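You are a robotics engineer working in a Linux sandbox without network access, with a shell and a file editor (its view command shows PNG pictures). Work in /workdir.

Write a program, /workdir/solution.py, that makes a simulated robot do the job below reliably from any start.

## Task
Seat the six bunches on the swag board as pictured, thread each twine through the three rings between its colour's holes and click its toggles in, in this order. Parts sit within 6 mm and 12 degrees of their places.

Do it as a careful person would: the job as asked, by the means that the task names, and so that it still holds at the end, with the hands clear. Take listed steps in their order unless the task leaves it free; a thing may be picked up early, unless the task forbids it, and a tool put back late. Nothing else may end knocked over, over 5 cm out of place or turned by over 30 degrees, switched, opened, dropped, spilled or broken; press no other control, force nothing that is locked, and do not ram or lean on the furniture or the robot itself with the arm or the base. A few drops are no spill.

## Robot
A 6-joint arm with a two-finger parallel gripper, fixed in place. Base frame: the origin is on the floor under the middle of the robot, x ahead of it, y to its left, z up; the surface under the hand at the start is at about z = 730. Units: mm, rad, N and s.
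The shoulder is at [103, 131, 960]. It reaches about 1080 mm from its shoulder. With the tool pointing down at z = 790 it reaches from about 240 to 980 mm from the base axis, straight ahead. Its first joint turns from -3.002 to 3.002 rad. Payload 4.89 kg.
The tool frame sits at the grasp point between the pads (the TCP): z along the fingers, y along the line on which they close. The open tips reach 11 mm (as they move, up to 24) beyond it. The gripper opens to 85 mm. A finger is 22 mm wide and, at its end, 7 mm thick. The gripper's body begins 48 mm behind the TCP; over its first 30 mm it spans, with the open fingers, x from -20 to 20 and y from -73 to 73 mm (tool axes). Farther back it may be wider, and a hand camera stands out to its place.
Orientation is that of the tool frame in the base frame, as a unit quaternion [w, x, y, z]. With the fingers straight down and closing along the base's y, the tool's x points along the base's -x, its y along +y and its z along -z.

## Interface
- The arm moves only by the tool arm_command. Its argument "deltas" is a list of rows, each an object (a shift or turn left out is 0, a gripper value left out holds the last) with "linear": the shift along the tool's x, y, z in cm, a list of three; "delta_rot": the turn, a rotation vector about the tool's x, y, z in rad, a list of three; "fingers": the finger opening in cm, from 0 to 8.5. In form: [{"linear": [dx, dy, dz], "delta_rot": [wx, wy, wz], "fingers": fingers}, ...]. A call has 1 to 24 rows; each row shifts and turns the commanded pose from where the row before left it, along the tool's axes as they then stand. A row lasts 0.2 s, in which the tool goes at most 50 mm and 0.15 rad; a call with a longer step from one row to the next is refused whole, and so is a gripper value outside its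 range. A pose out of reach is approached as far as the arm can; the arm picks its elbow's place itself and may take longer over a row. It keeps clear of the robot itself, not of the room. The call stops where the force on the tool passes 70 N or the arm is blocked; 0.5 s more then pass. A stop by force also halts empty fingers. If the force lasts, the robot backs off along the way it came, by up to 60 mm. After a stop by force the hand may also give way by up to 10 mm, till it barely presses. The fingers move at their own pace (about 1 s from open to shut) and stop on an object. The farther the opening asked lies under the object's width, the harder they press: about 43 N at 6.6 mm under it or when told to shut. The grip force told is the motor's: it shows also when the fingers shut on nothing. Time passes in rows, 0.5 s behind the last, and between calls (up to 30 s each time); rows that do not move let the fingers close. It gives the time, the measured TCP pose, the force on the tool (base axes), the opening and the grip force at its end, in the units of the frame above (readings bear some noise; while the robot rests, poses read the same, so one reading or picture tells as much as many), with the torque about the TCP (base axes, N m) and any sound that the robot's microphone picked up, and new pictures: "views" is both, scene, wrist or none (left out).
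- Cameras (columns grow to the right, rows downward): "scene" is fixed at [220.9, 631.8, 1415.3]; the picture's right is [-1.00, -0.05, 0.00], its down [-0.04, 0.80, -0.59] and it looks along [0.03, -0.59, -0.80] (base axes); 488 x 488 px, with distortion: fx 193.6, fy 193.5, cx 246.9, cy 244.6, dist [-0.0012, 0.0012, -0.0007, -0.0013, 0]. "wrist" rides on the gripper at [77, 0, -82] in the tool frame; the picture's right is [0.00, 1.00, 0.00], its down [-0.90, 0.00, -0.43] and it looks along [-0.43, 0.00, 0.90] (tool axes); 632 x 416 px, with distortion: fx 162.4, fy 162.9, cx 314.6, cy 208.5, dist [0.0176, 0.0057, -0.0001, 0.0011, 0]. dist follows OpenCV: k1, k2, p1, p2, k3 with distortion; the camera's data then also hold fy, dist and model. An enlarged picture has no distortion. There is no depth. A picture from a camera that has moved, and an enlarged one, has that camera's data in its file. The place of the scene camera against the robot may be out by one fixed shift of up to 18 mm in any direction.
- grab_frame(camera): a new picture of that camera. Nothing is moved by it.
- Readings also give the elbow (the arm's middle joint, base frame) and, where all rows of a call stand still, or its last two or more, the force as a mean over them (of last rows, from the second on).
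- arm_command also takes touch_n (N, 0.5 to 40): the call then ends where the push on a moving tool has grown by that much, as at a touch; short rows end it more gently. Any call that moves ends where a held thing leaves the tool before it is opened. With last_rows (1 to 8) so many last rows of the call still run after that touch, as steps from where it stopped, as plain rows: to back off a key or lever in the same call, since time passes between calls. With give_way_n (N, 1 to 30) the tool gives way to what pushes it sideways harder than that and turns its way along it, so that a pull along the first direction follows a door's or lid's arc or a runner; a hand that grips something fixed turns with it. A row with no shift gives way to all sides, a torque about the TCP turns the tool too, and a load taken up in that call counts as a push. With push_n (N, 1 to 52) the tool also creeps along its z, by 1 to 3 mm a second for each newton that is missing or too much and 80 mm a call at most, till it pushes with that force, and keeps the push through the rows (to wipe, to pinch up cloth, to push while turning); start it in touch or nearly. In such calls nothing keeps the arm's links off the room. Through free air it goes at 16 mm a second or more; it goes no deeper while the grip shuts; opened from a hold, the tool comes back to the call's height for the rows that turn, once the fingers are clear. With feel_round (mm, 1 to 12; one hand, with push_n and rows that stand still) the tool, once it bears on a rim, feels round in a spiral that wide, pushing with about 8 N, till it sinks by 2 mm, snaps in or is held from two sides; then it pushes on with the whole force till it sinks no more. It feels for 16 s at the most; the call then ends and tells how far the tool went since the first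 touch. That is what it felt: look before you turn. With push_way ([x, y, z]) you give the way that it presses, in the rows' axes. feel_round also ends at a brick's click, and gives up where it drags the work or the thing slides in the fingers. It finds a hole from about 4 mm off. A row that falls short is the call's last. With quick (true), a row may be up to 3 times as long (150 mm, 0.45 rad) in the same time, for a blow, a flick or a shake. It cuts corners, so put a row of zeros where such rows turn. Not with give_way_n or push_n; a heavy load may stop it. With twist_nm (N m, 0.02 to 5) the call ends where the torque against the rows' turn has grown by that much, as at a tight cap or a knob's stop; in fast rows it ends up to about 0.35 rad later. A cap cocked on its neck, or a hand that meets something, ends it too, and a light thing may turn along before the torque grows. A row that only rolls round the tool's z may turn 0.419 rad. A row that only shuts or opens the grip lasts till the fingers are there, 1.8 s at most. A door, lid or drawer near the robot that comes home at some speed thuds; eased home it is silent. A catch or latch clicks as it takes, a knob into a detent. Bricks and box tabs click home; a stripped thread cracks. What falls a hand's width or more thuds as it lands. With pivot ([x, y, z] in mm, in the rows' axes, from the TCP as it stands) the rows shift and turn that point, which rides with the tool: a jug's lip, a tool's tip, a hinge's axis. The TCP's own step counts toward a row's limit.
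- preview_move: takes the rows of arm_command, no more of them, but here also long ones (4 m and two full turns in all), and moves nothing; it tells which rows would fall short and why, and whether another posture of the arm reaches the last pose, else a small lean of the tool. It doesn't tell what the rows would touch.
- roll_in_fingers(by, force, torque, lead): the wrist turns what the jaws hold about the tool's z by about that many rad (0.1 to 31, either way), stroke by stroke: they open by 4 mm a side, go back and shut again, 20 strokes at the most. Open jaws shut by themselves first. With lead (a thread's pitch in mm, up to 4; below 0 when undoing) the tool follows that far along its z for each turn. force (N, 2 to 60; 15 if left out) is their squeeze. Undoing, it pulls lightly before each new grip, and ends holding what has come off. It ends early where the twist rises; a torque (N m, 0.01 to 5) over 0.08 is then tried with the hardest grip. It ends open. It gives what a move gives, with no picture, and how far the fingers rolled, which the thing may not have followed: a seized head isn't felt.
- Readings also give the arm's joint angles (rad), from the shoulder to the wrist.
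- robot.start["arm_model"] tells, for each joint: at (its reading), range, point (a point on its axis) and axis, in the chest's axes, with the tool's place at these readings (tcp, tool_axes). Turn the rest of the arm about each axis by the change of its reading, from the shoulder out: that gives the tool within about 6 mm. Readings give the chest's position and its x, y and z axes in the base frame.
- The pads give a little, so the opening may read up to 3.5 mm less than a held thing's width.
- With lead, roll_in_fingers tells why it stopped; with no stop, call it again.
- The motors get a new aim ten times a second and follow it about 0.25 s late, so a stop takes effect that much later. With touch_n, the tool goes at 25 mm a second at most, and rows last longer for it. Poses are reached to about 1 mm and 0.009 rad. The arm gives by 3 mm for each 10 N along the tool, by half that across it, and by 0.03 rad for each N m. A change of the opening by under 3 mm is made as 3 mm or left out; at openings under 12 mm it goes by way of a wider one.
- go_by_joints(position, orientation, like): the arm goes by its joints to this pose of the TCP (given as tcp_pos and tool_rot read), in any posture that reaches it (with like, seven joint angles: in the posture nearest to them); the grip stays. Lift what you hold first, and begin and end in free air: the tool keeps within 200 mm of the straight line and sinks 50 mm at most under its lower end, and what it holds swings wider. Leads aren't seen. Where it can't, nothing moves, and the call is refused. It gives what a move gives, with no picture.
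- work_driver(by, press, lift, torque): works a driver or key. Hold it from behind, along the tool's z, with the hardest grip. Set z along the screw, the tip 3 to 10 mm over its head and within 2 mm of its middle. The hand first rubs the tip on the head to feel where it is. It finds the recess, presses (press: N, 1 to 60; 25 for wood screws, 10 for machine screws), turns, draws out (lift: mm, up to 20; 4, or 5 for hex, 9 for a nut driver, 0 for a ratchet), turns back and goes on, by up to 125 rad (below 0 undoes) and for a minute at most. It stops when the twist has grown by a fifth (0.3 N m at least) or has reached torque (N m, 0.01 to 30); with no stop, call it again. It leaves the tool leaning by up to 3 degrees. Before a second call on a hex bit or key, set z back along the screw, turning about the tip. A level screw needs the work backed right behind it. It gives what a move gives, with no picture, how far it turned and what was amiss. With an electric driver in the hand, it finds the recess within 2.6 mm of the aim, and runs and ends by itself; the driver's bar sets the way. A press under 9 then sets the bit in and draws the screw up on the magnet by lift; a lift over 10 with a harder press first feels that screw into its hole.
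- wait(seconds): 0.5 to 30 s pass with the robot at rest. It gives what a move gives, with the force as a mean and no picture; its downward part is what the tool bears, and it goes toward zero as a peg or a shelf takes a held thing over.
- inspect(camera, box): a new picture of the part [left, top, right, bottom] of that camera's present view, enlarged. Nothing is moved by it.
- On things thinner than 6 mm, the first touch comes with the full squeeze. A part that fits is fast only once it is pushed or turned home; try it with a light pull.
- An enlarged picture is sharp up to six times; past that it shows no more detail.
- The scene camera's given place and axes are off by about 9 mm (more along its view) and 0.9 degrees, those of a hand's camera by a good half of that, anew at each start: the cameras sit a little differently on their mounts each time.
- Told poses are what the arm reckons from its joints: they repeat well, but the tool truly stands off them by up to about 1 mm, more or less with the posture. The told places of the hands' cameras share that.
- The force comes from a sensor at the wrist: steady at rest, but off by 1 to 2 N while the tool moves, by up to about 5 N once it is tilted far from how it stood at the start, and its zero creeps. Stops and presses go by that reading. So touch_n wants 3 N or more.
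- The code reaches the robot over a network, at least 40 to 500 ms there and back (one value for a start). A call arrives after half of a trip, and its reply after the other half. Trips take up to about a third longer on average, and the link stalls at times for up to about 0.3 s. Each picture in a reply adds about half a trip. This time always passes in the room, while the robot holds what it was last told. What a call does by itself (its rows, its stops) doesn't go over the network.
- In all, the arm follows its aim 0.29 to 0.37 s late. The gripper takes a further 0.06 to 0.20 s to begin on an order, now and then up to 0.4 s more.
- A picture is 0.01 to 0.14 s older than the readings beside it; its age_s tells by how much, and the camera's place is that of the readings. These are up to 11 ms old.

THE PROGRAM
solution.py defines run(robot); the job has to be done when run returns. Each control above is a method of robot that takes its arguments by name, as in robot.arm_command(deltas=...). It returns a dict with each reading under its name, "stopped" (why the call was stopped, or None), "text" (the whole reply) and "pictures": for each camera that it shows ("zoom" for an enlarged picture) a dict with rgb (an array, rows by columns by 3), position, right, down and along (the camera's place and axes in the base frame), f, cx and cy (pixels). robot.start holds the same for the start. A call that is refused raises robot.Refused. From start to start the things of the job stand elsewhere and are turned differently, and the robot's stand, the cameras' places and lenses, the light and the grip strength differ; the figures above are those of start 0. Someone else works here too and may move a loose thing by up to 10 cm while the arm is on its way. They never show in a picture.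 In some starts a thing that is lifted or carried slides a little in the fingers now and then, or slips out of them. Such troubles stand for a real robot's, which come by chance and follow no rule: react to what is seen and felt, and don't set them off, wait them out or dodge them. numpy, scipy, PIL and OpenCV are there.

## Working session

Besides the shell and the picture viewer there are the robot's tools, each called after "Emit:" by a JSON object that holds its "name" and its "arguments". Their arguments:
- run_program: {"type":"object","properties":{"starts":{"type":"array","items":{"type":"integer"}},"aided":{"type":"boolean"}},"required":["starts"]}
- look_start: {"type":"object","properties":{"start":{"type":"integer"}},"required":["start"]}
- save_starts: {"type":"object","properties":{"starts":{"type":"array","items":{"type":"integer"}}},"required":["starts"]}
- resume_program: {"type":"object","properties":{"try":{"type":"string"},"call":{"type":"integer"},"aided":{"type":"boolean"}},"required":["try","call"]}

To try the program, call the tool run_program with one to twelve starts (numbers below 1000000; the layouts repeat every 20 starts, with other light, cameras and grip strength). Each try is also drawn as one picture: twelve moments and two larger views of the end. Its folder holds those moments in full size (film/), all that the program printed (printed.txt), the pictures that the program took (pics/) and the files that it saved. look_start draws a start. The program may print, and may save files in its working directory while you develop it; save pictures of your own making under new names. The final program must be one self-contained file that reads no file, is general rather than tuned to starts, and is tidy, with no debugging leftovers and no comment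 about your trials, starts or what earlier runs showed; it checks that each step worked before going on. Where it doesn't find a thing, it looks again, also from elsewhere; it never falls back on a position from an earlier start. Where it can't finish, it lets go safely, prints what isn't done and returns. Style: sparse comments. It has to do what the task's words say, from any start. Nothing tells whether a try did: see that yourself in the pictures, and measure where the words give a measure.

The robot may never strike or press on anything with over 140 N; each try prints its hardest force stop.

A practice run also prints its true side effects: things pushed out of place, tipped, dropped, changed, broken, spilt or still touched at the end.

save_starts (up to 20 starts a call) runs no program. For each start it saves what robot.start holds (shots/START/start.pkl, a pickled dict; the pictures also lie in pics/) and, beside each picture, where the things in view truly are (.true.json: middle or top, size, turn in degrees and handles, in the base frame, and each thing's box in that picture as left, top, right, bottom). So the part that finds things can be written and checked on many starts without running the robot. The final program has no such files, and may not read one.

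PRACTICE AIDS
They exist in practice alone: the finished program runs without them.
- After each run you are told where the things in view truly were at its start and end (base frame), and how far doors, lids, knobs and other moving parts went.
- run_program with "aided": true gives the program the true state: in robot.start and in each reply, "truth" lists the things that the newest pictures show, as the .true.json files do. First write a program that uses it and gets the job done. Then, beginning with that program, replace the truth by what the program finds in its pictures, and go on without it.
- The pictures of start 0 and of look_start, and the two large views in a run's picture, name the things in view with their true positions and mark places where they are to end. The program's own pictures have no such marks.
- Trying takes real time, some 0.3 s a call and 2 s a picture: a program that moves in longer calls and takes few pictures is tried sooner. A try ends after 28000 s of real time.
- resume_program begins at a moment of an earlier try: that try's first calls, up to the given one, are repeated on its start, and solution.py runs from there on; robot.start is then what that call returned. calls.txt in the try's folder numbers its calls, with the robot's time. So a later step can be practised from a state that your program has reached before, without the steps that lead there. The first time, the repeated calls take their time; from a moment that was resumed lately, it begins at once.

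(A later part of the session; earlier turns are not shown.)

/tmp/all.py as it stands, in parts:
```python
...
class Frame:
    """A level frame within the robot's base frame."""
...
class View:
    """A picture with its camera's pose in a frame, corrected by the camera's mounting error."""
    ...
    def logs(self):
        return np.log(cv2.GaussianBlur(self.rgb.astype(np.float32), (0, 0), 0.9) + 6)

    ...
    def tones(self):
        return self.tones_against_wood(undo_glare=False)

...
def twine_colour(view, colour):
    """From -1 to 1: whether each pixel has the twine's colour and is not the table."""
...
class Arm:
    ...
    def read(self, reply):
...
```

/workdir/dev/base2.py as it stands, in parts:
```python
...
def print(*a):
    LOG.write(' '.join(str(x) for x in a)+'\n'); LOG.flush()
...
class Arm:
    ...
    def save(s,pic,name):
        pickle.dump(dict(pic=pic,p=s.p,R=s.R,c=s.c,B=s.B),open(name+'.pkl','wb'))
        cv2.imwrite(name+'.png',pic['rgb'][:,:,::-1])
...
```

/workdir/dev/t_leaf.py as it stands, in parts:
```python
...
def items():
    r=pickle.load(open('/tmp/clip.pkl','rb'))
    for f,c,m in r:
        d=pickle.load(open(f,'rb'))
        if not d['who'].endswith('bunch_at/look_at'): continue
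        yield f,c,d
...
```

```bash
cd /workdir && sed -n 1400,1767p solution.py
```

```text
    def lay(self, hole, hold, u):
        arm = self.arm
        ways = [self.way_down(hole, hold, *landing) for landing in self.landings(hole, u)]
        *way, down = next((way for way in ways if arm.can(*way)), ways[-1])
        self.carry(*way, step=12)
        if arm.opening > 2:
            self.carry(down if apart(arm.aim.tip, down.tip) < 4 else arm.aim.at_height(down.tip[2]), step=4, touch_n=4)
        self.let_toggle_go(hole, hold)
        for name in sorted(set(LEAVES) - self.seated):
            self.seat(name)

    def tow(self, hole, toggle, length):
        """Draw a toggle backward by its twine; False if there is no room to take that."""
        grip = self.best_grip(hole, toggle, ["twine"], -0.5)
        hold = grip and self.take_toggle(hole, toggle, *grip)
        if hold:
            back = vec(-np.sign(toggle.axis[0]) * length, 0, 0.7)
            back[1] = np.clip(CHANNEL_MIDDLE - toggle.at((REAR, 0, 0))[1], -0.2 * length, 0.2 * length)
            self.carry(self.arm.aim.shifted(back), step=3, touch_n=6)
            self.let_toggle_go(hole, hold)
        return grip is not None

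    def roll_over(self, hole, toggle, point):
        """Roll a toggle away from the nearer rail by one facet, with the slanted fingertips on its upper edge."""
        arm, balls = self.arm, self.obstacles(hole)
        out = np.sign(point[1] - CHANNEL_MIDDLE)
        wall, top = (RAILS[0][2], RAILS[0][4]) if out > 0 else (RAILS[1][3], RAILS[1][4])
        edge = point + vec(0, out * TOGGLE_RIDGE / 2 / max(abs(toggle.axis[0]), 0.5), TOGGLE_FLAT)
        for tilt in np.radians((-28, 55, 45)):
            slope = -tilt % (np.pi / 2)
            across = vec(0, out * np.cos(slope), -np.sin(slope))
            corner = edge + across * min(6.0, (vec(edge[0], wall, top) - edge) @ across - 0.9)
            pose = Pose(corner, TO_RAIL, out * tilt)
            poses = [pose.shifted(vec(aside, 0, 0) + FINGER_HALF_WIDTH * np.sign(out * tilt) * pose.axes[:, 0])
                     for aside in (0, -4, 4, -8, 8)]
            pose = next((pose for pose, gap in zip(poses, clearances(poses, 0, balls)) if gap > 0.4), None)
            if pose and self.can_reach(pose):
                self.go(pose.shifted(9 * UP), fingers=0)
                arm.move(pose.shifted(-3 * UP), step=2, touch_n=3)
                arm.move(arm.aim.shifted(vec(0, -12.5 * out, -0.8)), step=1.5, touch_n=15)
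                arm.move(arm.aim.at_height(56), step=8)
                return True
        return False

    def line_up(self, hole, toggle):
        """Close the fingers on a toggle's upper facets, to bring it to the middle between the rails."""
        arm = self.arm
        pose = min((Pose((toggle.at((2.5, 0, 0))[0], CHANNEL_MIDDLE, 10.7), yaw) for yaw in (0, np.pi)),
                   key=lambda pose: abs(arm.twist(pose)))
        if clearances([pose], 26, self.obstacles(hole))[0] < 0.3:
            return False
        self.go(pose.at_height(22), fingers=26)
        arm.move(pose, step=3, touch_n=4)
        arm.set_fingers(9.5)
        self.release(18)
        return True

    def make_room(self, hole, toggle):
        """Shift a toggle that the fingers cannot take where it lies; False if there is no way to."""
        if RAILS[1][3] < toggle.middle[1] < RAILS[0][2]:
            for ring in self.bunches.values():
                ahead = (ring.middle[0] - toggle.middle[0]) * np.sign(toggle.axis[0])
                wanted = 8 if ahead < 5 else 44
                if -12 < ahead < wanted - 2 and self.tow(hole, toggle, wanted - ahead):
                    return True
            ends = toggle.at([(x, 0, 0) for x in (-7, 12)])
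            off = np.abs(ends[:, 1] - CHANNEL_MIDDLE) * (abs(toggle.axis[1]) < 0.57)
            point = 0.2 * ends[off.argmin()] + 0.8 * ends[off.argmax()] if abs(toggle.axis[1]) > 0.15 else ends.mean(0)
            if off.max() > 6.5 and self.roll_over(hole, toggle, point):
                return True
            if off.max() > 1.5 and self.line_up(hole, toggle):
                return True
        return self.tow(hole, toggle, 20)

    def nudge(self, hole, toggle):
        """Push or drag a toggle a little toward open space; after tries in vain, in ever more varied ways."""
        arm, spread = self.arm, min(0.7 + 0.3 * self.vain_tries, 3)
        strokes = toggle_strokes(toggle, self.obstacles(hole), 5 * spread)
        for _, start, end in sorted(strokes, key=lambda stroke: self.random.normal(-stroke[0], spread))[:10]:
            flip = np.pi * (abs(arm.twist(start)) > np.pi / 2)
            start, end = (Pose((*pose.tip[:2], end.tip[2]), pose.angles[0] + flip) for pose in (start, end))
            if self.can_reach(start) and self.go(start.shifted(15 * UP).at_least(40), fingers=0):
                arm.move(start, step=3, touch_n=3)
                if arm.pose.tip[2] < start.tip[2] + 4.5:
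                    arm.move(end.at_least(arm.pose.tip[2] - 2.5), step=1.5, touch_n=12)
                    arm.move(arm.aim.shifted(0.2 * (start.tip - end.tip) + 3 * UP), step=2)
                arm.move(arm.aim.at_height(56), step=8)
                return

    def lift_bunch_aside(self, toggle):
        """Take the bunch that hems a toggle in out of its seat for a while; False if none does."""
        for name in sorted(self.seated):
            if apart(self.bunches[name].middle, toggle.middle) < 42:
                self.seat(name)
                return self.place_bunch(name, self.bunches[name], Part(seat_of(name).place - vec(0, 72, 0, 0, 0, 0)))
        return False

    def take_somehow(self, hole, toggle, choices):
        """Take a toggle by the first choice of parts that there is room for, or else make room; its hold or None."""
        self.vain_tries = self.vain_tries + 1 if apart(toggle.middle, self.last_tried) < 4 else 0
        self.last_tried = toggle.middle
        if self.vain_tries % 8 == 7 and self.lift_bunch_aside(toggle):
            return None
        for gap in ((CLEAR, BRUSHING), (CLEAR, BRUSHING), (BRUSHING,), ())[self.vain_tries % 4]:
            for parts in choices:
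                if grip := self.best_grip(hole, toggle, parts, gap):
                    return self.take_toggle(hole, toggle, *grip)
            if gap == CLEAR and self.make_room(hole, toggle):
                return None
        self.nudge(hole, toggle)
        return None

    def fetch(self, hole, toggle, u):
        """Take a toggle in whatever way there is room for, and lay it where it can be taken properly."""
        hold = self.take_somehow(hole, toggle, [("body", "pin")])
        if hold and self.carry(self.arm.aim.shifted(8 * UP).at_least(44), step=10):
            self.lay(hole, hold, u)
        elif hold:
            self.let_toggle_go(hole, hold)

    def rear_grip(self, hole, toggle):
        """An upright grip that leaves the front of a toggle free to enter a ring; or None."""
        grip = Pose(toggle.at((0.5 - FINGER_HALF_WIDTH, 0, -BODY_DEPTH)), toggle.yaw)
        roomy = lying_flat(toggle) and clearances([grip], 21, self.obstacles(hole))[0] > 0.5
        return grip if roomy and self.can_reach(grip) else None

    def feed(self, hole, toggle, grip, ring):
        """Bring a toggle into a ring, pin first, and leave it resting on its rear."""
        arm, side = self.arm, side_of(hole)
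        hold = self.take_toggle(hole, toggle, grip)
        if hold is None:
            return
        # The pin is turned a little away from the rail, to leave room for taking it.
        ahead = heading((-side, -0.09))
        middle = vec(ring.middle[0] + side * REST_SHORT, ring.middle[1] - 0.3, RAIL_TOP + BODY_DEPTH + 1.2)
        before = hold.pose(middle + vec(31 * side, 0, 0), ahead)
        at_hand = apart(toggle.middle, vec(ring.middle[0] + side * 46, HOLE_V, 0)) < 18
        height = 27 if at_hand and abs(wrap(toggle.yaw - ahead)) < 0.5 else 49
        way = []
        if abs(ring.middle[0]) > SLOTS[-2] + 20 and toggle.middle[1] < 0:
            lane, height = side * (SLOTS[-1] + 75), 27 if abs(toggle.middle[0]) > SLOTS[-1] + 55 else 49
            way = [hold.pose(vec(lane, 0, height + 3), ahead + wrap(toggle.yaw - ahead) / 2),
                   hold.pose(vec(lane - 10 * side, middle[1] - 4, height + 3), ahead)]
        end = hold.pose(middle, ahead)
        entered = False
        if (self.carry(arm.aim.at_height(height), step=10)
                and self.carry(*way, before.at_height(height), before, step=18)):
            self.carry(end, step=4, touch_n=4)
            entered = abs(arm.pose.tip[0] - end.tip[0]) < 3.0
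        if not entered and arm.opening > 11:
            if apart(arm.aim.tip, end.tip) < 33:
                self.carry(before, before.at_height(30), step=8)
            self.lay(hole, hold, ring.middle[0] + side * 46)
        else:
            self.let_toggle_go(hole, hold)

    def draw(self, hole, toggle, ring):
        """Take a toggle that rests in a ring, draw it out on the side where it was taken and lay it on the rail."""
        arm = self.arm
        hold = self.take_somehow(hole, toggle, [("pin",), ("body",)])
        if hold is None:
            return
        out = np.sign(arm.aim.tip[0] - ring.middle[0])
        along = crossing(toggle, ring)
        length = along - REAR if out * toggle.axis[0] > 0 else PIN_END - along
        slope = unit(vec(out, 0, max(toggle.axis[2] * np.sign(out * toggle.axis[0]), 0)))
        start, clear = arm.aim, (length + 3) * slope + 3 * UP
        if (self.carry(start.shifted(4 * slope + 2 * UP), start.shifted(clear), step=5, touch_n=8)
                and self.carry(start.shifted(clear + vec(12 * out, 0, 0)).at_height(max(arm.aim.tip[2], 30)), step=6)):
            self.lay(hole, hold, ring.middle[0] + out * 44)
        else:
            self.let_toggle_go(hole, hold)

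    def twine_runs_through(self, name, colour):
        """Whether three views agree on a point within a bunch's ring that has the twine's colour."""
        ring = self.bunches[name]
        grid = level_grid((-13, -13), (13, 13), 0.5, 0).reshape(-1, 3)
        opening = ring.at(grid[np.linalg.norm(grid, axis=1) < RING_RADIUS - RING_TUBE][:, [0, 2, 1]])
        for aside in (85, -85):
            views = [self.look_at(ring.middle, TO_RAIL + turned, sign * aside, 28)
                     for turned, sign in ((-0.6, 1), (0.6, 1), (0, -1))]
            agreed = sum(view.sample(toggle_evidence(view, colour, [ring]), view.project(opening)) for view in views)
            if (agreed > 1.8).sum() > 3:
                return True
        return False

    def rings_passed(self, colour, toggle, passed):
        """How many of its rings a twine now runs through, given how many it did before the last move."""
        lead, _, names = TWINES[colour]
        rings = [self.bunches[name] for name in names]
        inside = [crossing(toggle, ring) is not None for ring in rings]
        beyond = [side_of(lead) * (toggle.middle[0] - ring.middle[0]) < 0 for ring in rings]
        last = passed - 1
        if passed and (inside[last] or not beyond[last] and not self.twine_runs_through(names[last], colour)):
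            return last
        return passed + (beyond[passed] and not inside[passed] and self.twine_runs_through(names[passed], colour))

    def thread(self, colour):
        lead, _, names = TWINES[colour]
        self.find_twine(colour)
        passed = 0
        for _ in range(80):
            toggle = self.find_toggle(lead)
            passed = self.rings_passed(colour, toggle, passed)
            if passed == len(names):
                self.threaded.add(colour)
                return
            ring = self.bunches[names[passed]]
            if crossing(toggle, ring) is not None:
                self.draw(lead, toggle, ring)
            elif self.missed_grips > 1 or (grip := self.rear_grip(lead, toggle)) is None:
                self.fetch(lead, toggle, ring.middle[0] + side_of(lead) * 46)
            else:
                self.seat(names[passed])
                self.feed(lead, toggle, grip, self.bunches[names[passed]])
        raise Failed(f"the {colour} twine would not go through the ring of the {names[passed]} bunch")

    # ------------------------------------------------------------ the holes

    def lift_in_hole(self, hole):
        """How far a toggle that stands in its hole is from home, or None if none stands there."""
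        home = standing_in(hole)
        views = [self.look_at(home.middle, TO_RAIL, aside, 34, 140.0) for aside in (-115, 115)]
        match = ToggleMatch(views, self.evidence_for(hole), home.middle)
        starts = [home.place + vec(0, 0, lift, roll, 0, 0) for lift in (0, 2, 4, 7) for roll in (0, 0.35, 0.7)]
        place, _ = search(match, vec(*starts), vec(0.8, 0.8, 1.5, 0.15, 0, 0), 8, 80)
        upright = match.quality(place) > 0.6 and apart(place[:3], home.middle) < 4
        return place[2] - home.middle[2] if upright else None

    def steep_grip(self, hole, toggle):
        """A grip from behind, so that a quarter turn of the wrist stands the toggle on its pin; or None."""
        if not lying_flat(toggle):
            return None
        grip = self.arm.in_range(Pose((0, 0, 0), toggle.yaw, STEEP))
        grip = self.arm.in_range(grip.at(toggle.at((-3, 0, -5)) + FINGER_HALF_WIDTH * grip.axes[:, 0]))
        return grip if clearances([grip], 21, self.obstacles(hole))[0] > 0.8 and self.can_reach(grip) else None

    def way_to_hole(self, hole, hold):
        """Poses that bring a held toggle upright over its hole, with the hand leaning where there is room; or None."""
        arm, side = self.arm, side_of(hole)
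        over = standing_in(hole, PIN_END - FACE + 4).middle
        outer = abs(over[0]) > SLOTS[-1]
        toggle = hold.part(arm.pose)
        near = vec(side * (SLOTS[-1] + 78), 100, 64) if outer else vec(*over[:2], 64)
        # Rising toward the hole keeps the twine slack.
        way = [hold.pose(0.8 * vec(*toggle.middle[:2], 64) + 0.2 * near, toggle.yaw, -hold.lean)]
        for turned in np.radians((0, 25, -25, 50, -50, 75, -75, 100, -100, 130, -130, 160, -160)):
            yaw = TO_RAIL + side * (-turned if outer else np.radians(115) + turned)
            ends = [hold.pose(near, yaw, -hold.lean), *(hold.pose(over + z * UP, yaw, -np.pi / 2) for z in (18, 0))]
            down = ends[-1].shifted(-14 * UP)
            if (abs(arm.twist(down)) < TWIST_LIMIT and clearances([down], 22, self.obstacles(hole))[0] > 2
                    and arm.can(*way, *ends, down, down.shifted(-45 * down.axes[:, 2]))):
                return way + ends
        return None

    def insert(self, hole, hold):
        """Put a held toggle's pin into its hole and push; False if the pin is still out and the toggle in hand."""
        arm = self.arm
        way = self.way_to_hole(hole, hold)
        if way is None or not self.carry(*way, step=22):
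            return arm.opening < 11
        bottom = arm.aim.shifted(-30 * UP)

        def depth():
            return RAIL_TOP - hold.part(arm.pose).at((PIN_END, 0, 0))[2]

        self.carry(bottom, step=1.5, touch_n=8)
        if depth() < 2 and arm.opening > 11:
            arm.feel_round(-UP)
        if depth() < 2 and arm.opening > 11:
            self.carry(way[-2], way[-3], step=12)
            return False
        self.carry(arm.aim.shifted(-22 * UP), step=1.5, touch_n=22)
        return True

    def press_home(self, hole, by_taper):
        """Push a toggle that stands in its hole home, by its body or its taper, with the twine between the fingers."""
        arm, top = self.arm, self.toggles[hole].at((REAR, 0, 0))
        views = [self.look_at(top, TO_RAIL, aside, 34, 130.0) for aside in (-100, 100)]
        yaws = np.radians(np.arange(0, 360, 15))
        spokes = top + vec(*[[radius * level(yaw) + rise * UP for radius in (7, 10, 13) for rise in (-2, 2, 6, 10)]
                             for yaw in yaws])
        twine = np.min([view.sample(toggle_evidence(view, HOLES[hole][0]), view.project(spokes)) for view in views], 0)
        yaw = yaws[twine.sum(1).argmax()]
        depth, opening = (4.8, 10.5) if by_taper else (18.0, 0.0)
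        grip = min((Pose(top - depth * UP, yaw + flip) for flip in (0, np.pi)), key=lambda pose: abs(arm.twist(pose)))
        self.go(grip.at(top + 20 * UP), fingers=21)
        arm.move(grip, step=3, touch_n=5)
        arm.set_fingers(opening)
        arm.move(grip.shifted(-18 * UP), step=1.5, touch_n=26)
        self.release(21)

    def plug(self, hole):
        arm = self.arm
        landing = side_of(hole) * (SLOTS[-1] + 46 if abs(HOLES[hole][1]) > SLOTS[-1] else SLOTS[3] - 44)
        allowed_lift = 2.2 if hole in self.clicked else -np.inf
        self.clicked.discard(hole)
        for attempt in range(45):
            if attempt == 8:
                self.measure_board_again()
            snaps = arm.snaps
            lift = self.lift_in_hole(hole) if apart(self.toggles[hole].middle, hole_place(hole)) < 8 else None
            if lift is not None:
                self.toggles[hole] = standing_in(hole, lift)
                if lift < allowed_lift:
                    self.clicked.add(hole)
                    return
                self.press_home(hole, attempt % 2 == 0)
                allowed_lift = 2.2 if arm.snaps > snaps else 1.3
                continue
            toggle = self.find_toggle(hole)
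            if self.missed_grips > 1 or (grip := self.steep_grip(hole, toggle)) is None:
                self.fetch(hole, toggle, landing)
            elif hold := self.take_toggle(hole, toggle, grip):
                if not self.carry(arm.aim.shifted(22 * UP), step=10) or self.insert(hole, hold):
                    self.toggles[hole] = hold.part(arm.pose)
                    self.release(22)
                else:
                    self.lay(hole, hold, landing)
            allowed_lift = 2.2 if arm.snaps > snaps else -np.inf
        raise Failed(f"a {HOLES[hole][0]} toggle would not click in")

    # ------------------------------------------------------------ the whole job

    def work(self):
        locate_board(self.arm)
        self.seat_all()
        self.survey()
        for colour in TWINES:
            self.thread(colour)
        for name in LEAVES:
            self.seat(name)
        for lead, tail, _ in TWINES.values():
            self.plug(tail)
            self.plug(lead)
        for name in LEAVES:
            self.seat(name)
        for hole in range(len(HOLES)):
            self.plug(hole)
        for colour, (_, _, names) in TWINES.items():
            if not all(self.twine_runs_through(name, colour) for name in names):
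                self.threaded.discard(colour)

    def withdraw(self):
        """Set down whatever is still held and lift the hand clear."""
        arm = self.arm
        if arm.reply["grasp_force"] > 5:
            arm.move(arm.aim.at_height(0), step=4, touch_n=4)
            self.release(22)
        self.go(Pose(arm.aim.at_least(180).tip, arm.aim.angles[0]))

    def left_to_do(self):
        return ([f"seat the {name} bunch" for name in LEAVES if name not in self.seated]
                + [f"thread the {colour} twine" for colour in TWINES if colour not in self.threaded]
                + [f"click in the {'outer' if abs(u) > SLOTS[-1] else 'inner'} {colour} toggle"
                   for hole, (colour, u) in enumerate(HOLES) if hole not in self.clicked])


def run(robot):
    job = Job(robot)
    for step in (job.work, job.withdraw):
        try:
            step()
        except (Failed, robot.Refused) as trouble:
            print(f"Stopped: {trouble}")
    left = job.left_to_do()
    print("Not done: " + "; ".join(left) if left else "Done: six bunches seated, two twines threaded, four toggles in.")
```

View /workdir/runs/073_start147/film.png

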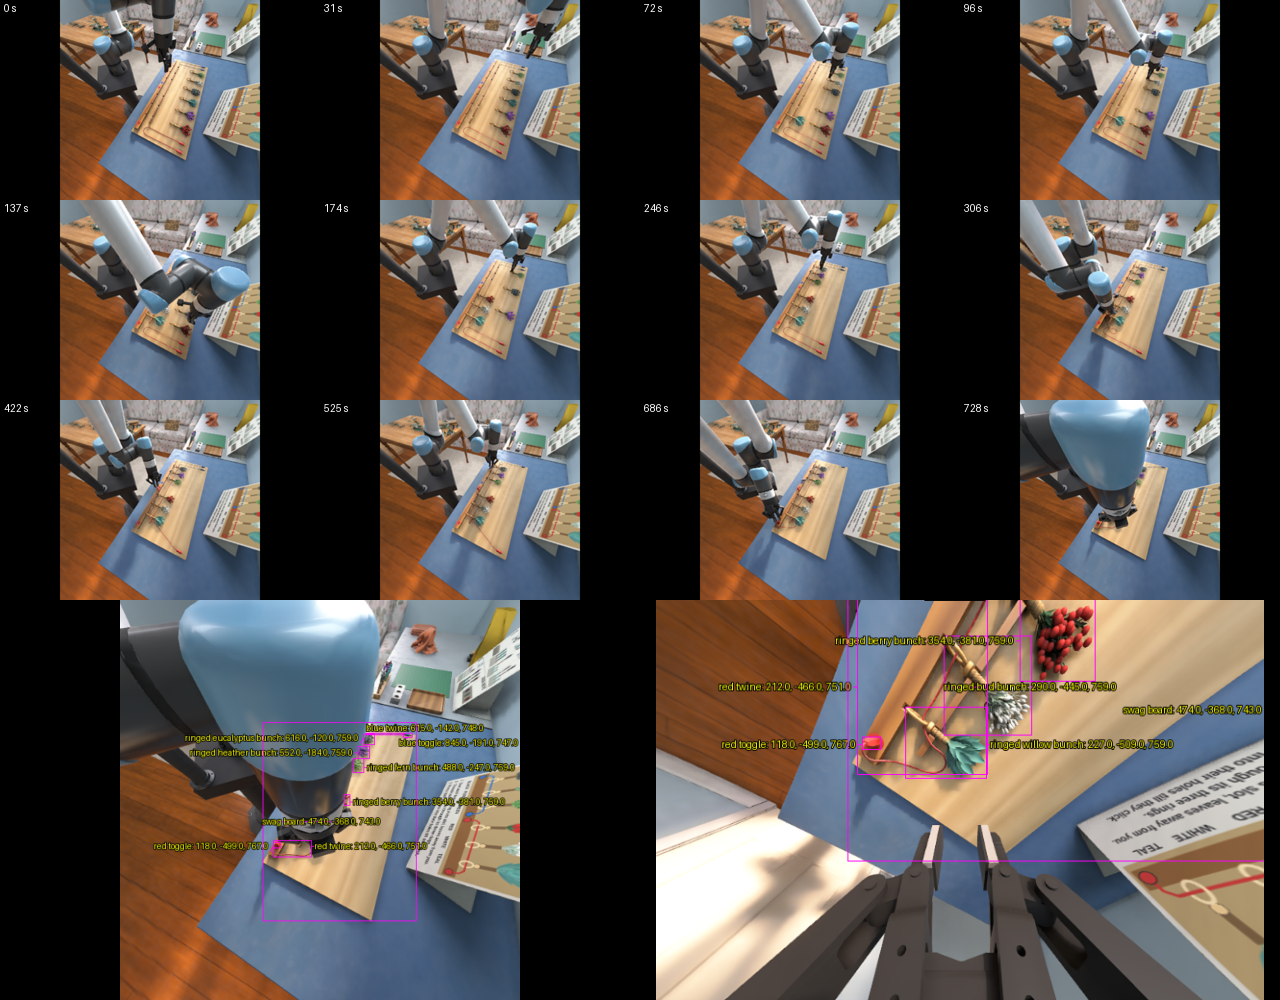

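```bash
cd /workdir && ls runs/073_start147 runs/073_start147/pics | head -30; ls runs/073_start147/pics | wc -l; tail -120 runs/073_start147/calls.txt | cut -c1-260; ls dev
```

```text
runs/073_start147:
calls.txt
film
film.png
pics
printed.txt
solution.py

runs/073_start147/pics:
000_scene.json
000_scene.png
000_wrist.json
000_wrist.png
002_zoom.json
002_zoom.png
003_zoom.json
003_zoom.png
005_zoom.json
005_zoom.png
008_zoom.json
008_zoom.png
010_zoom.json
010_zoom.png
013_zoom.json
013_zoom.png
015_zoom.json
015_zoom.png
018_zoom.json
018_zoom.png
020_zoom.json
328
415 570.3 s arm_command
416 570.4 s inspect
417 570.7 s preview_move
418 572.2 s arm_command
419 572.4 s inspect
420 574.1 s arm_command
421 574.3 s inspect
422 578.4 s arm_command
423 578.6 s inspect
424 580.8 s arm_command
425 582.1 s arm_command
426 583.3 s arm_command
427 584.8 s arm_command
428 587.1 s arm_command
429 588.8 s arm_command
430 589.0 s preview_move
431 590.5 s arm_command
432 592.0 s arm_command
433 592.1 s inspect
434 593.8 s arm_command
435 593.9 s inspect
436 595.7 s preview_move
437 597.9 s arm_command
438 598.0 s inspect
439 600.2 s arm_command
440 601.5 s arm_command
441 603.7 s arm_command
442 605.2 s arm_command
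443 605.3 s preview_move
444 605.5 s preview_move
445 605.6 s preview_move
446 605.8 s preview_move
447 609.5 s arm_command
448 610.8 s arm_command
449 612.6 s arm_command
450 612.7 s preview_move
451 614.2 s arm_command
452 616.3 s arm_command
453 616.5 s inspect
454 618.1 s arm_command
455 618.2 s inspect
456 621.5 s arm_command
457 621.7 s inspect
458 624.5 s arm_command
459 624.6 s inspect
460 626.6 s arm_command
461 626.7 s inspect
462 629.8 s arm_command
463 629.9 s inspect
464 631.7 s arm_command
465 631.8 s inspect
466 634.4 s arm_command
467 634.6 s inspect
468 636.4 s arm_command
469 636.5 s inspect
470 639.1 s arm_command
471 639.2 s inspect
472 641.0 s arm_command
473 641.1 s inspect
474 644.4 s arm_command
475 644.5 s inspect
476 646.3 s arm_command
477 646.4 s inspect
478 649.0 s arm_command
479 649.1 s inspect
480 650.9 s arm_command
481 651.0 s inspect
482 653.6 s arm_command
483 653.8 s inspect
484 655.5 s arm_command
485 655.7 s inspect
486 661.8 s arm_command
487 661.9 s inspect
488 663.5 s arm_command
489 663.6 s inspect
490 664.3 s preview_move
491 666.8 s arm_command
492 667.0 s inspect
493 669.4 s arm_command
494 670.7 s arm_command
495 672.2 s arm_command
496 672.3 s preview_move
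497 672.4 s preview_move
498 672.6 s preview_move
499 672.7 s preview_move
500 672.8 s preview_move
501 678.3 s arm_command
502 680.5 s arm_command
503 683.1 s arm_command
504 686.1 s arm_command
505 687.5 s arm_command
506 687.6 s preview_move
507 689.1 s arm_command
508 692.4 s arm_command
509 692.5 s inspect
510 694.7 s arm_command
511 694.9 s inspect
512 697.3 s arm_command
513 697.4 s inspect
514 699.8 s arm_command
515 700.0 s inspect
516 702.4 s arm_command
517 702.5 s inspect
518 704.9 s arm_command
519 705.0 s inspect
520 708.2 s arm_command
521 708.3 s inspect
522 712.1 s arm_command
523 712.2 s inspect
524 713.4 s arm_command
525 713.6 s inspect
526 716.0 s arm_command
527 716.1 s inspect
528 720.1 s arm_command
529 720.2 s inspect
530 724.7 s arm_command
531 724.8 s inspect
532 726.4 s arm_command
533 726.5 s inspect
534 728.1 s arm_command
args.json
base.py
base2.py
cal0.py
data.py
e1.py
e10.py
e11.py
e12.py
e13.py
e14.py
e15.py
e16.py
e17.py
e2.py
e3.py
e4.py
e5.py
e6.py
e7.py
e8.py
e9.py
extra.py
f
final_sheet.py
full.py
hook.py
hook2.py
inj.py
inj2.py
inj3.py
lg
meas.py
meas2.py
mk
mont.py
pick.py
res.py
seed
sh.py
sm
st.py
t_b2.py
t_b3.py
t_b4.py
t_board.py
t_bunch.py
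t_clip.py
t_cmp.py
t_cmp2.py
t_cmp3.py
t_col.py
t_diag.py
t_fit2.py
t_fit3.py
t_fuzz.py
t_grip.py
t_leaf.py
t_leaf2.py
t_miss.py
t_pin.py
t_push.py
t_skew.py
t_st.py
t_sun.py
t_tab.py
t_tab2.py
t_tab3.py
t_tog.py
t_tog2.py
t_x.py
undefined.py
x3.npy
```

```bash
cd /workdir && cat dev/mont.py | head -30; cat dev/meas.py | head -60; cat dev/base.py | head -60; cat dev/mk; cat dev/hook.py | head -80
```

```text
import sys,cv2,numpy as np
def m(names,out,cols=2,scale=1.0):
    ims=[cv2.imread(n if n.endswith('.png') else n+'.png') for n in names]
    for n,i in zip(names,ims): cv2.putText(i,n.split('/')[-1][-24:],(4,16),0,0.55,(0,255,255),1,cv2.LINE_AA)
    H=max(j.shape[0] for j in ims);Wd=max(j.shape[1] for j in ims)
    ims=[cv2.copyMakeBorder(i,0,H-i.shape[0],0,Wd-i.shape[1],0) for i in ims]
    while len(ims)%cols: ims.append(np.zeros_like(ims[0]))
    im=np.vstack([np.hstack(ims[i:i+cols]) for i in range(0,len(ims),cols)])
    if scale!=1: im=cv2.resize(im,None,fx=scale,fy=scale,interpolation=cv2.INTER_AREA)
    cv2.imwrite(out,im)
if __name__=='__main__':
    m(sys.argv[4:],'/workdir/pics/'+sys.argv[1]+'.png',int(sys.argv[2]),float(sys.argv[3]))
from cal0 import *
np.set_printoptions(suppress=True,precision=1,linewidth=150)
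x=np.load('/workdir/dev/x3.npy')[:6]; c=c+B@np.array([-0.3,0,0])
def L(P): return (P-c)@B
def onplane(pic,px,axis,val):
    C,d=rays(pic,x,px); C=L(C); d=d@B
    return C+d*((val-C[axis])/d[:,axis:axis+1])
def tri(*ob):
    A=np.zeros((3,3));b=np.zeros(3)
    for n,px in ob:
        C,d=rays(load(n),x,px); d=d[0]/np.linalg.norm(d[0]); M=np.eye(3)-np.outer(d,d); A+=M;b+=M@C
    return L(np.linalg.solve(A,b))
p=load('slotA'); o=np.array([632,0])
print('slot top',onplane(p,np.array([[765,87],[844,85],[765,149],[844,148]])-o,2,757.1))
print('slot bottom',onplane(p,np.array([[799,208],[841,207],[800,165],[830,165]])-o,2,741))
top=onplane(p,np.array([[765,149]])-o,2,757.1)[0]
print('front',onplane(p,np.array([[783,155],[832,155],[799,208],[841,207]])-o,1,top[1]))
p=load('slot3')
for z in (752,755,757): print('notch',z,onplane(p,np.array([[147,276],[150,336],[254,275],[255,335],[161,274],[244,273]]),2,z))
print('notch bot',onplane(p,np.array([[171,263],[175,316],[250,261],[100,263]]),2,741))
p=load('bunchB'); o=np.array([0,415])
print('ring',onplane(p,np.array([[685,637],[711,637],[851,632],[875,632],[781,548],[781,573],[781,697],[781,724]])-[632,415],0,263))
print('collar etc',onplane(p,np.array([[868,590],[924,590],[896,548],[896,635],[1075,590],[1000,560],[1000,620],[850,580]])-[632,415],0,263))
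p=load('bunchA')
print('A',onplane(p,np.array([[267,603],[331,603],[280,670],[322,670],[293,580],[301,625],[303,732]])-o,2,752))
print('A ring',onplane(p,np.array([[280,470],[307,470]])-o,2,776))
p=load('togB'); o=np.array([632,830])
print('togB',onplane(p,np.array([[884,873],[944,873],[860,933],[971,932],[869,1137],[971,1137],[899,1180],[943,1180],[922,1217],[901,850],[926,850]])-o,2,748))
for nm,a,b in [('ridge front',(352,1046-830),(920-632,1143-830)),('ridge back',(206,1045-830),(914-632,937-830)),('sh front',(352,1089-830),(869-632,1137-830)),('sh front2',(352,1005-830),(971-632,1137-830)),('tip',(420,1051-830),(922-632,1214-830))]:
    print(nm,tri(('togA',a),('togB',b)))
print(L(load('togA')['position']),L(load('togB')['position']),L(load('bunchB')['position']))
import numpy as np, cv2, pickle
from scipy.spatial.transform import Rotation as Rot

def quat_R(q):
    return Rot.from_quat([q[1], q[2], q[3], q[0]]).as_matrix()
def Rz(a): return Rot.from_rotvec([0,0,a]).as_matrix()
def Rx(a): return Rot.from_rotvec([a,0,0]).as_matrix()
def Ry(a): return Rot.from_rotvec([0,a,0]).as_matrix()

class Arm:
    def __init__(s, robot):
        s.r = robot; s.take(robot.start); s.n=0
    def take(s, rep):
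        s.rep = rep
        s.p = np.array(rep['tcp_pos'], float); s.R = quat_R(rep['tool_rot'])
        return rep
    def rows(s, p0,R0,p1,R1,step=45,turn=0.14,fingers=None):
        rv = Rot.from_matrix(R0.T@R1).as_rotvec()
        n = int(max(1,np.ceil(np.linalg.norm(p1-p0)/step),np.ceil(np.linalg.norm(rv)/turn)))
        out=[];R=R0
        for i in range(n):
            row={'linear':(R.T@(p1-p0)/n/10).tolist(),'delta_rot':(rv/n).tolist()}
            if fingers is not None: row['fingers']=fingers/10
            out.append(row); R=R@Rot.from_rotvec(rv/n).as_matrix()
        return out
    def go(s,p,R=None,step=45,turn=0.14,fingers=None,**kw):
        R=s.R if R is None else R
        rows=s.rows(s.p,s.R,np.array(p,float),R,step,turn,fingers)
        for i in range(0,len(rows),24):
            rep=s.take(s.r.arm_command(deltas=rows[i:i+24],**kw))
            if rep['stopped']: break
        print('go',np.round(p,1),'->',s.p,'err',np.round(s.p-p,1),'rot',np.round(Rot.from_matrix(R.T@s.R).as_rotvec(),3),rep['force'],rep['opening'],rep['stopped'],rep['t'])
        return rep
    def save(s,pic,name):
        pickle.dump(dict(pic=pic,p=s.p,R=s.R),open(name+'.pkl','wb'))
        cv2.imwrite(name+'.png',pic['rgb'][:,:,::-1])
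    def snap(s,name,box=None,cam='wrist'):
        if box is None:
            rep=s.r.grab_frame(camera=cam); pic=rep['pictures'][cam]
        else:
            rep=s.r.inspect(camera=cam,box=box); pic=rep['pictures']['zoom']
        s.save(pic,name); return rep

def board_truth(robot):
    th={}
    tr=robot.start['truth']
    for t in (tr['things'] if isinstance(tr,dict) else tr): th.setdefault(t['name'],t)
    w=th['ringed willow bunch']; B=Rz(np.radians(w['yaw']))
    if 'swag board' in th: c=np.array(th['swag board']['centre'],float)
    else: c=np.array(w['centre'])-B@np.array([-52.5,-95,0])
    c[2]=0
    return c,B
# tool down, camera on the +v side
DOWN=np.array([[0,1,0],[1,0,0],[0,0,-1.]]).T

def zoom_at(a, name, P, half=52):
    """enlarged picture around world point P"""
    pic=a.r.start['pictures']['wrist']
    C=a.p+a.R@np.array([77,0,-82.]); al=a.R@np.array([-0.4306,0,0.9026]); dn=a.R@np.array([-0.9026,0,-0.4306]); rt=a.R[:,1]
    d=P-C; x=d@rt/(d@al); y=d@dn/(d@al); r2=x*x+y*y; k=1+pic['dist'][0]*r2+pic['dist'][1]*r2*r2
#!/bin/bash
cd /workdir; cat src/[a-h]_*.py dev/hook.py dev/hook2.py dev/res.py dev/${1:-full}.py > solution.py; python3 -m pyflakes solution.py 2>/dev/null | head; python3 -c "import ast;ast.parse(open('solution.py').read())"

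# ======== development hooks ========
import pickle, time, os, sys, traceback
np.set_printoptions(suppress=True, precision=1, linewidth=200)
_LOG = open('log.txt', 'w')
def log(*a):
    _LOG.write(' '.join(str(x) for x in a) + '\n'); _LOG.flush()
class _Dev: arm=None; truth=[]; n=0; calls=0
def _who():
    return '/'.join(f.name for f in traceback.extract_stack()[:-2] if f.name not in ('<module>','run','_run','<listcomp>','<lambda>') and f.filename==_who.__code__.co_filename)[-60:]
def things(word=''):
    a=_Dev.arm
    return [(t['name'].replace('ringed ','').replace(' bunch',''), a.frame.from_base(t['centre']), None if 'yaw' not in t else round(float(np.degrees(wrap(np.radians(t['yaw'])-a.frame.yaw)))), t.get('tilt')) for t in _Dev.truth if word in t['name']]
class _Proxy:
    def __init__(s, r): s._r=r; s.start=dict(r.start); s.Refused=r.Refused; s._fix()
    def _fix(s):
        if 'wrist' not in (s.start.get('pictures') or {}):
            s.start.update({k:v for k,v in s._r.wait(seconds=0.5).items() if k!='arm_model'}); s.start['pictures']=s._r.grab_frame(camera='wrist')['pictures']
    def __getattr__(s, k):
        def f(**kw):
            rep=getattr(s._r,k)(**kw); _Dev.calls+=1
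            if rep.get('truth') is not None and rep.get('pictures'): _Dev.truth=rep['truth']
            extra=[l for l in rep['text'].split('\n') if 'sound' in l or 'heard' in l]
            if extra: log('   SOUND',extra)
            return rep
        return f
def show(p): return f'{p.middle} r{np.degrees(p.roll):.0f} p{np.degrees(p.pitch):.1f} y{np.degrees(wrap(p.yaw)):.1f} s{p.score:.2f}'
def _wrap():
    init,move,look,setf=Arm.__init__,Arm.move,Arm.look,Arm.set_fingers
    def _init(s,r): _Dev.arm=s; init(s,r)
    def _move(s,*g,**k):
        ok=move(s,*g,**k); e=s.pose.tip-g[-1].tip
        log(f'#{_Dev.calls} move',g[-1].tip,np.round(np.degrees(g[-1].angles)),'err',e,'F',s.force,'o',s.opening,'' if ok else 'STOP '+str(s.reply['stopped'])[:70],s.reply['t'])
        return ok
    def _setf(s,o):
        r=setf(s,o); log(f'#{_Dev.calls} fingers',o,r,s.reply['grasp_force'],'F',s.force); return r
    def _look(s,*a,**k):
        v=look(s,*a,**k); _Dev.n+=1; v.n=_Dev.n
        pic={a:b for a,b in v.picture.items() if a!='rgb'}
        cv2.imwrite(f'v{v.n:03d}.jpg',v.rgb[:,:,::-1],[cv2.IMWRITE_JPEG_QUALITY,97,cv2.IMWRITE_JPEG_SAMPLING_FACTOR,cv2.IMWRITE_JPEG_SAMPLING_FACTOR_444])
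        pickle.dump(dict(pic=pic,origin=s.frame.origin,yaw=s.frame.yaw,mount=s.mount,tip=s.pose.tip,angles=s.pose.angles,opening=s.opening,truth=things(),who=_who(),tag=getattr(_Dev,'tag','')),open(f'v{v.n:03d}.pkl','wb'))
        log(f'#{_Dev.calls} look v{v.n:03d}',_who()); return v
    Arm.__init__,Arm.move,Arm.look,Arm.set_fingers=_init,_move,_look,_setf
_wrap()
```

```bash
cd /workdir && python3 -c "
from PIL import Image
ids=[509,511,513,515,517,519]
W,H=632,416
im=Image.new('RGB',(W*2,H*3))
for k,i in enumerate(ids):
    im.paste(Image.open(f'runs/073_start147/pics/{i}_zoom.png').convert('RGB').resize((W,H)),((k%2)*W,(k//2)*H))
im.save('pics/a.png')"
```

```text
Traceback (most recent call last):
  File "<string>", line 7, in <module>
    im.paste(Image.open(f'runs/073_start147/pics/{i}_zoom.png').convert('RGB').resize((W,H)),((k%2)*W,(k//2)*H))
             ~~~~~~~~~~^^^^^^^^^^^^^^^^^^^^^^^^^^^^^^^^^^^^^^^^
FileNotFoundError: [Errno 2] No such file or directory: 'runs/073_start147/pics/509_zoom.png'
```

View /workdir/pics/a.png

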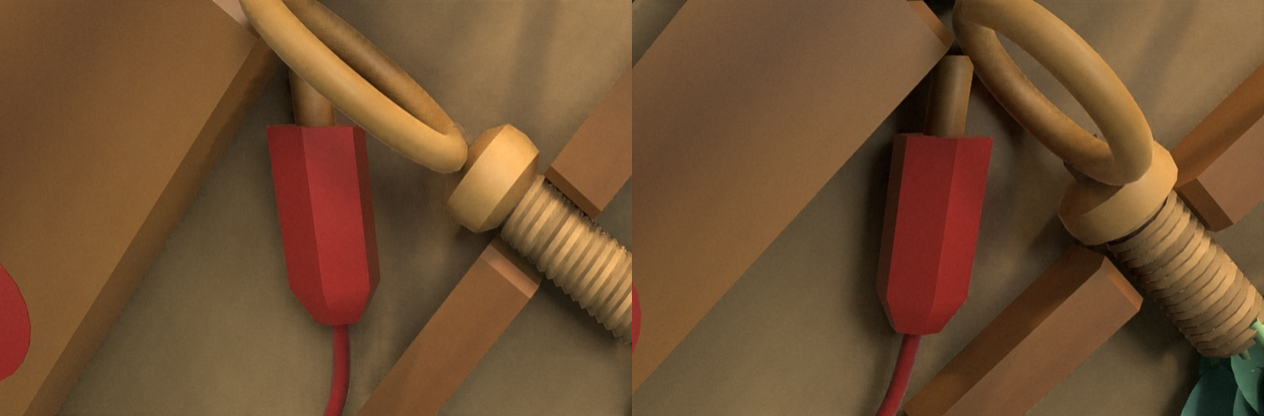

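```bash
cd /workdir && ls runs/073_start147/pics | tail -30; cat runs/073_start147/printed.txt; cat runs/073_start147/pics/$(ls runs/073_start147/pics | tail -2 | head -1)
```

```text
537_zoom.json
537_zoom.png
540_zoom.json
540_zoom.png
558_zoom.json
558_zoom.png
560_zoom.json
560_zoom.png
562_zoom.json
562_zoom.png
564_zoom.json
564_zoom.png
566_zoom.json
566_zoom.png
568_zoom.json
568_zoom.png
570_zoom.json
570_zoom.png
572_zoom.json
572_zoom.png
574_zoom.json
574_zoom.png
576_zoom.json
576_zoom.png
578_zoom.json
578_zoom.png
581_zoom.json
581_zoom.png
583_zoom.json
583_zoom.png
Stopped: a red toggle was not found
Not done: click in the outer red toggle; click in the inner red toggle; click in the inner blue toggle; click in the outer blue toggle
{"position": [249.3, -488.2, 912.8], "right": [0.9961, -0.0883, 0.0007], "down": [-0.0802, -0.9008, 0.4269], "along": [-0.0371, -0.4253, -0.9044], "f": 907.5, "cx": 629.7, "cy": 533.7, "age_s": 0.045}
```

```bash
cd /workdir && P=runs/073_start147/pics; python3 dev/mont.py b 3 0.66 $P/558_zoom $P/560_zoom $P/562_zoom $P/564_zoom $P/566_zoom $P/568_zoom $P/570_zoom $P/572_zoom $P/574_zoom $P/576_zoom $P/578_zoom $P/581_zoom
```

```text
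(no output)
```

View /workdir/pics/b.png

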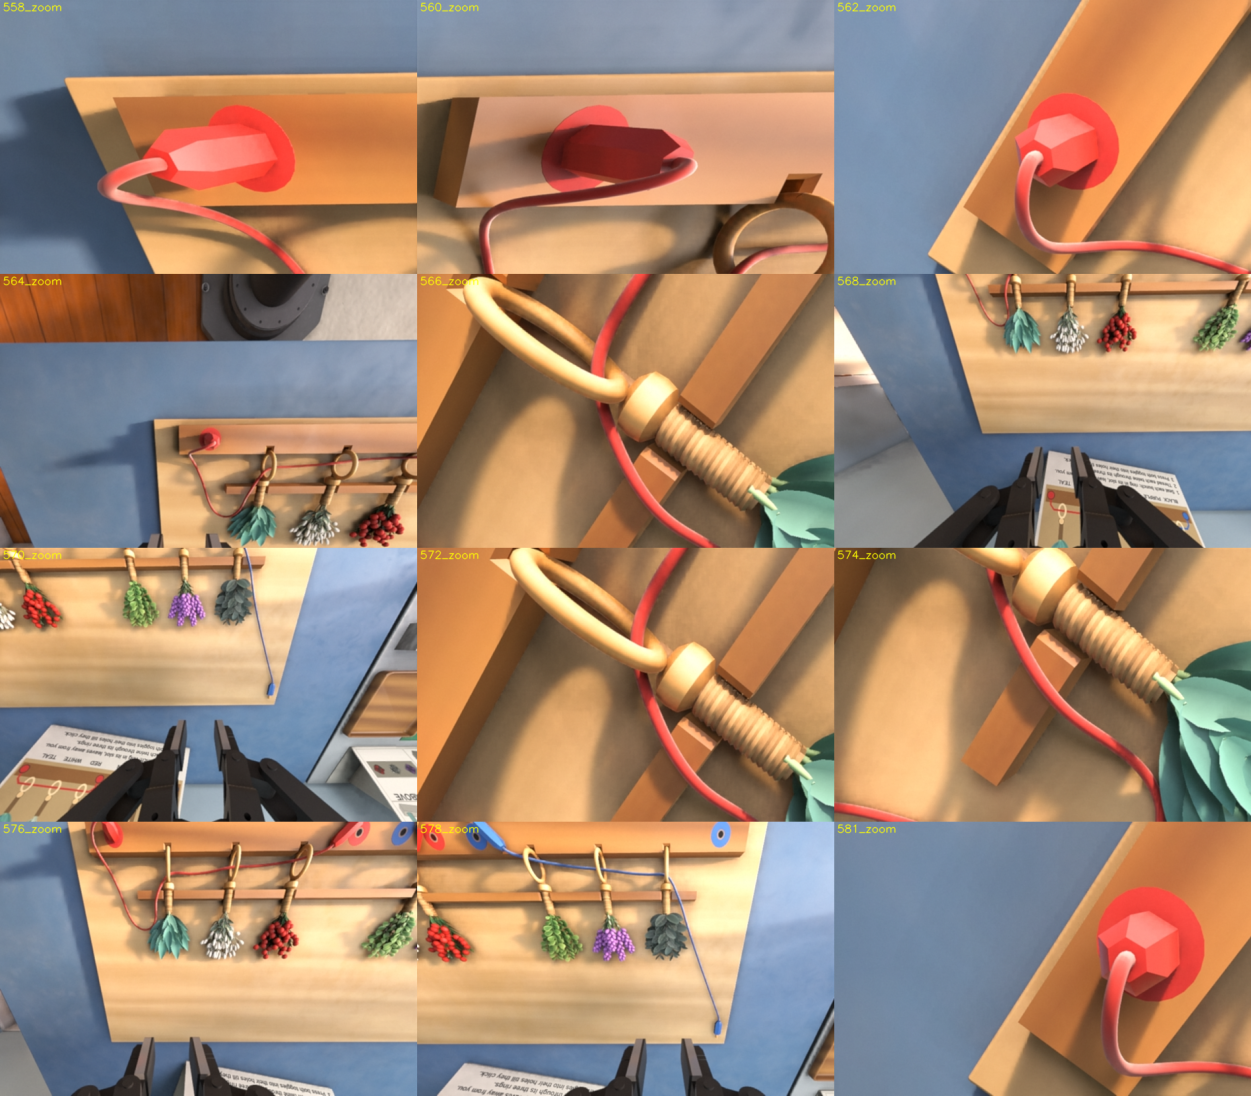

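```bash
cd /workdir && cat dev/t_sun.py | head -50; cat dev/t_col.py | head -70; cat dev/data.py | head -50
```

```text
exec(open('/workdir/dev/data.py').read())
import json
def pv(run,n,frame):
    f=f'/workdir/runs/{run}/pics/{n:03d}_zoom'; j=json.load(open(f+'.json')); pic={k:(np.array(v) if isinstance(v,list) else v) for k,v in j.items()}; pic['rgb']=cv2.imread(f+'.png')[:,:,::-1].copy()
    return View(pic,frame)
if __name__=='__main__':
    fr=Frame((509.5,-261.5,741.3),np.radians(45))
    ims=[]
    for n in (148,155,178):
        try: v=pv('050_start100',n,fr)
        except Exception as e: print(n,e); continue
        spot=vec(52,-130,12) if n<170 else vec(150,0,12)
        print(n,{o:[(round(float(s),2),p[:2].round()) for s,p in find_leaves([v],o,spot-70,spot+70)[:1]] for o in LEAVES})
        px=v.project(level_grid(spot-14,spot+14,1,12)); print(' leaf tone',np.median(v.sample(v.tones,px).reshape(-1,3),0).round(2).tolist(),'rgb',np.median(v.sample(np.float32(v.rgb),px).reshape(-1,3),0))
        r,g,b=np.moveaxis(v.logs,-1,0); print(' wood ref',(np.dstack([g,r-g,b-g])-v.tones)[0,0].round(2).tolist(),'clipped',(v.rgb.max(-1)>250).mean())
        ims.append(v.rgb)
    sheet(ims,3,0.6)
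exec(open('/workdir/dev/data.py').read())
fs=select('011_start3',lambda d:d['who'].endswith('see'))
ims=[]
for i in (8,10):
    v=loadv(fs[2*i]); c=v.on_level(vec(316,208),10)
    t=tones(v.logs)-board_tone(v); print(board_tone(v))
    ims.append(crop(v,v.rgb,c,45))
    for f in (t[...,1],t[...,2],t[...,1]+0.9*t[...,2],t[...,1]+0.4*t[...,2]):
        ims.append(crop(v,cv2.applyColorMap(np.uint8(np.clip((f+0.5)*127,0,255)),cv2.COLORMAP_TURBO)[:,:,::-1].copy(),c,45))
# scatter
for i in (8,10,3,2):
    v=loadv(fs[2*i]); t=tones(v.logs)-board_tone(v)
    im=np.full((300,300,3),60,np.uint8)
    x=np.clip(np.int32((t[...,1]+1.2)*100),0,299); y=np.clip(np.int32(299-(t[...,2]+1)*100),0,299)
    im[y,x]=v.rgb
    for k in np.arange(-1,2,0.5):
        im[:,int((k+1.2)*100)%300:][:,:1]//=2; im[int(299-(k+1)*100)%300]//=2
    ims.append(im)
sheet(ims,5,0.8)
import glob,pickle,os,time,sys
for f in sorted(glob.glob('/workdir/src/[a-h]_*.py')): exec(compile(open(f).read(),f,'exec'))
np.set_printoptions(suppress=True,precision=1,linewidth=200)
def loadv(f):
    d=pickle.load(open(f,'rb')); pic=dict(d['pic']); pic['rgb']=cv2.imread(f[:-3]+'jpg')[:,:,::-1].copy()
    v=View(pic,Frame(d['origin'],d['yaw']),d['mount']); v.d=d; v.name=f.split('/')[-2]+'/'+f.split('/')[-1][:-4]
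    v.pose=Pose(d['tip'],*d['angles']); v.hand=v.pose.hand(d['opening']); v.opening=d['opening']; return v
def select(pat,test):
    return [f for f in sorted(glob.glob('/workdir/runs/'+pat+'/v*.pkl')) if test(pickle.load(open(f,'rb')))]
def sheet(ims,cols,scale,out='a',names=None):
    ims=[np.ascontiguousarray(i if i.ndim==3 else np.dstack([i]*3)) for i in ims]
    H=max(j.shape[0] for j in ims);Wd=max(j.shape[1] for j in ims)
    ims=[cv2.resize(cv2.copyMakeBorder(i,0,H-i.shape[0],0,Wd-i.shape[1],0),None,fx=scale,fy=scale,interpolation=cv2.INTER_AREA) for i in ims]
    if names:
        for n,i in zip(names,ims): cv2.putText(i,str(n),(3,12),0,0.4,(255,255,0),1,cv2.LINE_AA)
    while len(ims)%cols: ims.append(np.zeros_like(ims[0]))
    cv2.imwrite(f'/workdir/pics/{out}.png',np.vstack([np.hstack(ims[i:i+cols]) for i in range(0,len(ims),cols)])[:,:,::-1])
PIN=prism((FACE,3),(PIN_END,3))
def draw(v,t,img=None,col=(0,255,0)):
    img=v.rgb.copy() if img is None else img
    for body in (TOGGLE_BODY,PIN):
        h=cv2.convexHull(np.float32(v.project(t.at(body))))
        cv2.polylines(img,[np.int32(h*8)],True,col,1,cv2.LINE_AA,3)
    return img
def crop(v,img,p,mm=32,size=300):
    c=v.project(p); r=mm*v.scale_at(p)
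    M=np.float32([[size/2/r,0,size/2-c[0]*size/2/r],[0,size/2/r,size/2-c[1]*size/2/r]])
    return cv2.warpAffine(img,M,(size,size))
def show(p): return f'{p.middle} r{np.degrees(p.roll):.0f} p{np.degrees(p.pitch):.1f} y{np.degrees(wrap(p.yaw)):.1f} s{p.score:.2f}'
```

```bash
cd /workdir && cat > dev/t_pink.py <<'EOF'
import sys, json, glob
src=''.join(open(f).read() for f in sorted(glob.glob('/workdir/src/[a-h]_*.py')))
exec(src)
np.set_printoptions(suppress=True, precision=2, linewidth=200)
def load(run,n,frame):
    pic=json.load(open(f'/workdir/runs/{run}/pics/{n}_zoom.json'))
    pic={k:(np.array(v,float) if isinstance(v,list) else v) for k,v in pic.items()}
    pic['rgb']=cv2.imread(f'/workdir/runs/{run}/pics/{n}_zoom.png')[:,:,::-1].copy()
    return View(pic,frame)
if __name__=='__main__':
    fr=Frame((474,-368,741),np.radians(45))
    out=[]
    for n in (558,560,562,581):
        v=load('073_start147',n,fr)
        e=twine_colour(v,'red')
        print(n,'usual',np.median((np.dstack([v.logs[...,1],v.logs[...,0]-v.logs[...,1],v.logs[...,2]-v.logs[...,1]])-v.tones).reshape(-1,3),0))
        out.append(np.hstack([v.rgb[:,:,::-1],np.uint8(np.dstack([127+127*e]*3))]))
        if n==558:
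            for (x,y) in ((330,205),(330,230),(330,265),(425,225),(500,170),(550,280),(500,130)):
                print((x,y),v.rgb[y,x],v.tones[y,x])
    cv2.imwrite('/workdir/pics/b.png',cv2.resize(np.vstack(out),None,fx=0.7,fy=0.7))
EOF
python3 dev/t_pink.py
```

```text
558 usual [ 5.15  0.28 -0.42]
(330, 205) [255  94  84] [-0.54  0.67  0.31]
(330, 230) [255 142 129] [-0.15  0.28  0.33]
(330, 265) [255  94  77] [-0.55  0.68  0.24]
(425, 225) [254  65  54] [-0.88  1.01  0.26]
(500, 170) [209 123  67] [-0.29  0.22 -0.16]
(550, 280) [239 156  81] [-0.07  0.14 -0.2 ]
(500, 130) [216 158  97] [-0.06  0.03 -0.04]
560 usual [ 5.12  0.24 -0.32]
562 usual [ 5.26  0.25 -0.36]
581 usual [ 5.1   0.15 -0.32]
```

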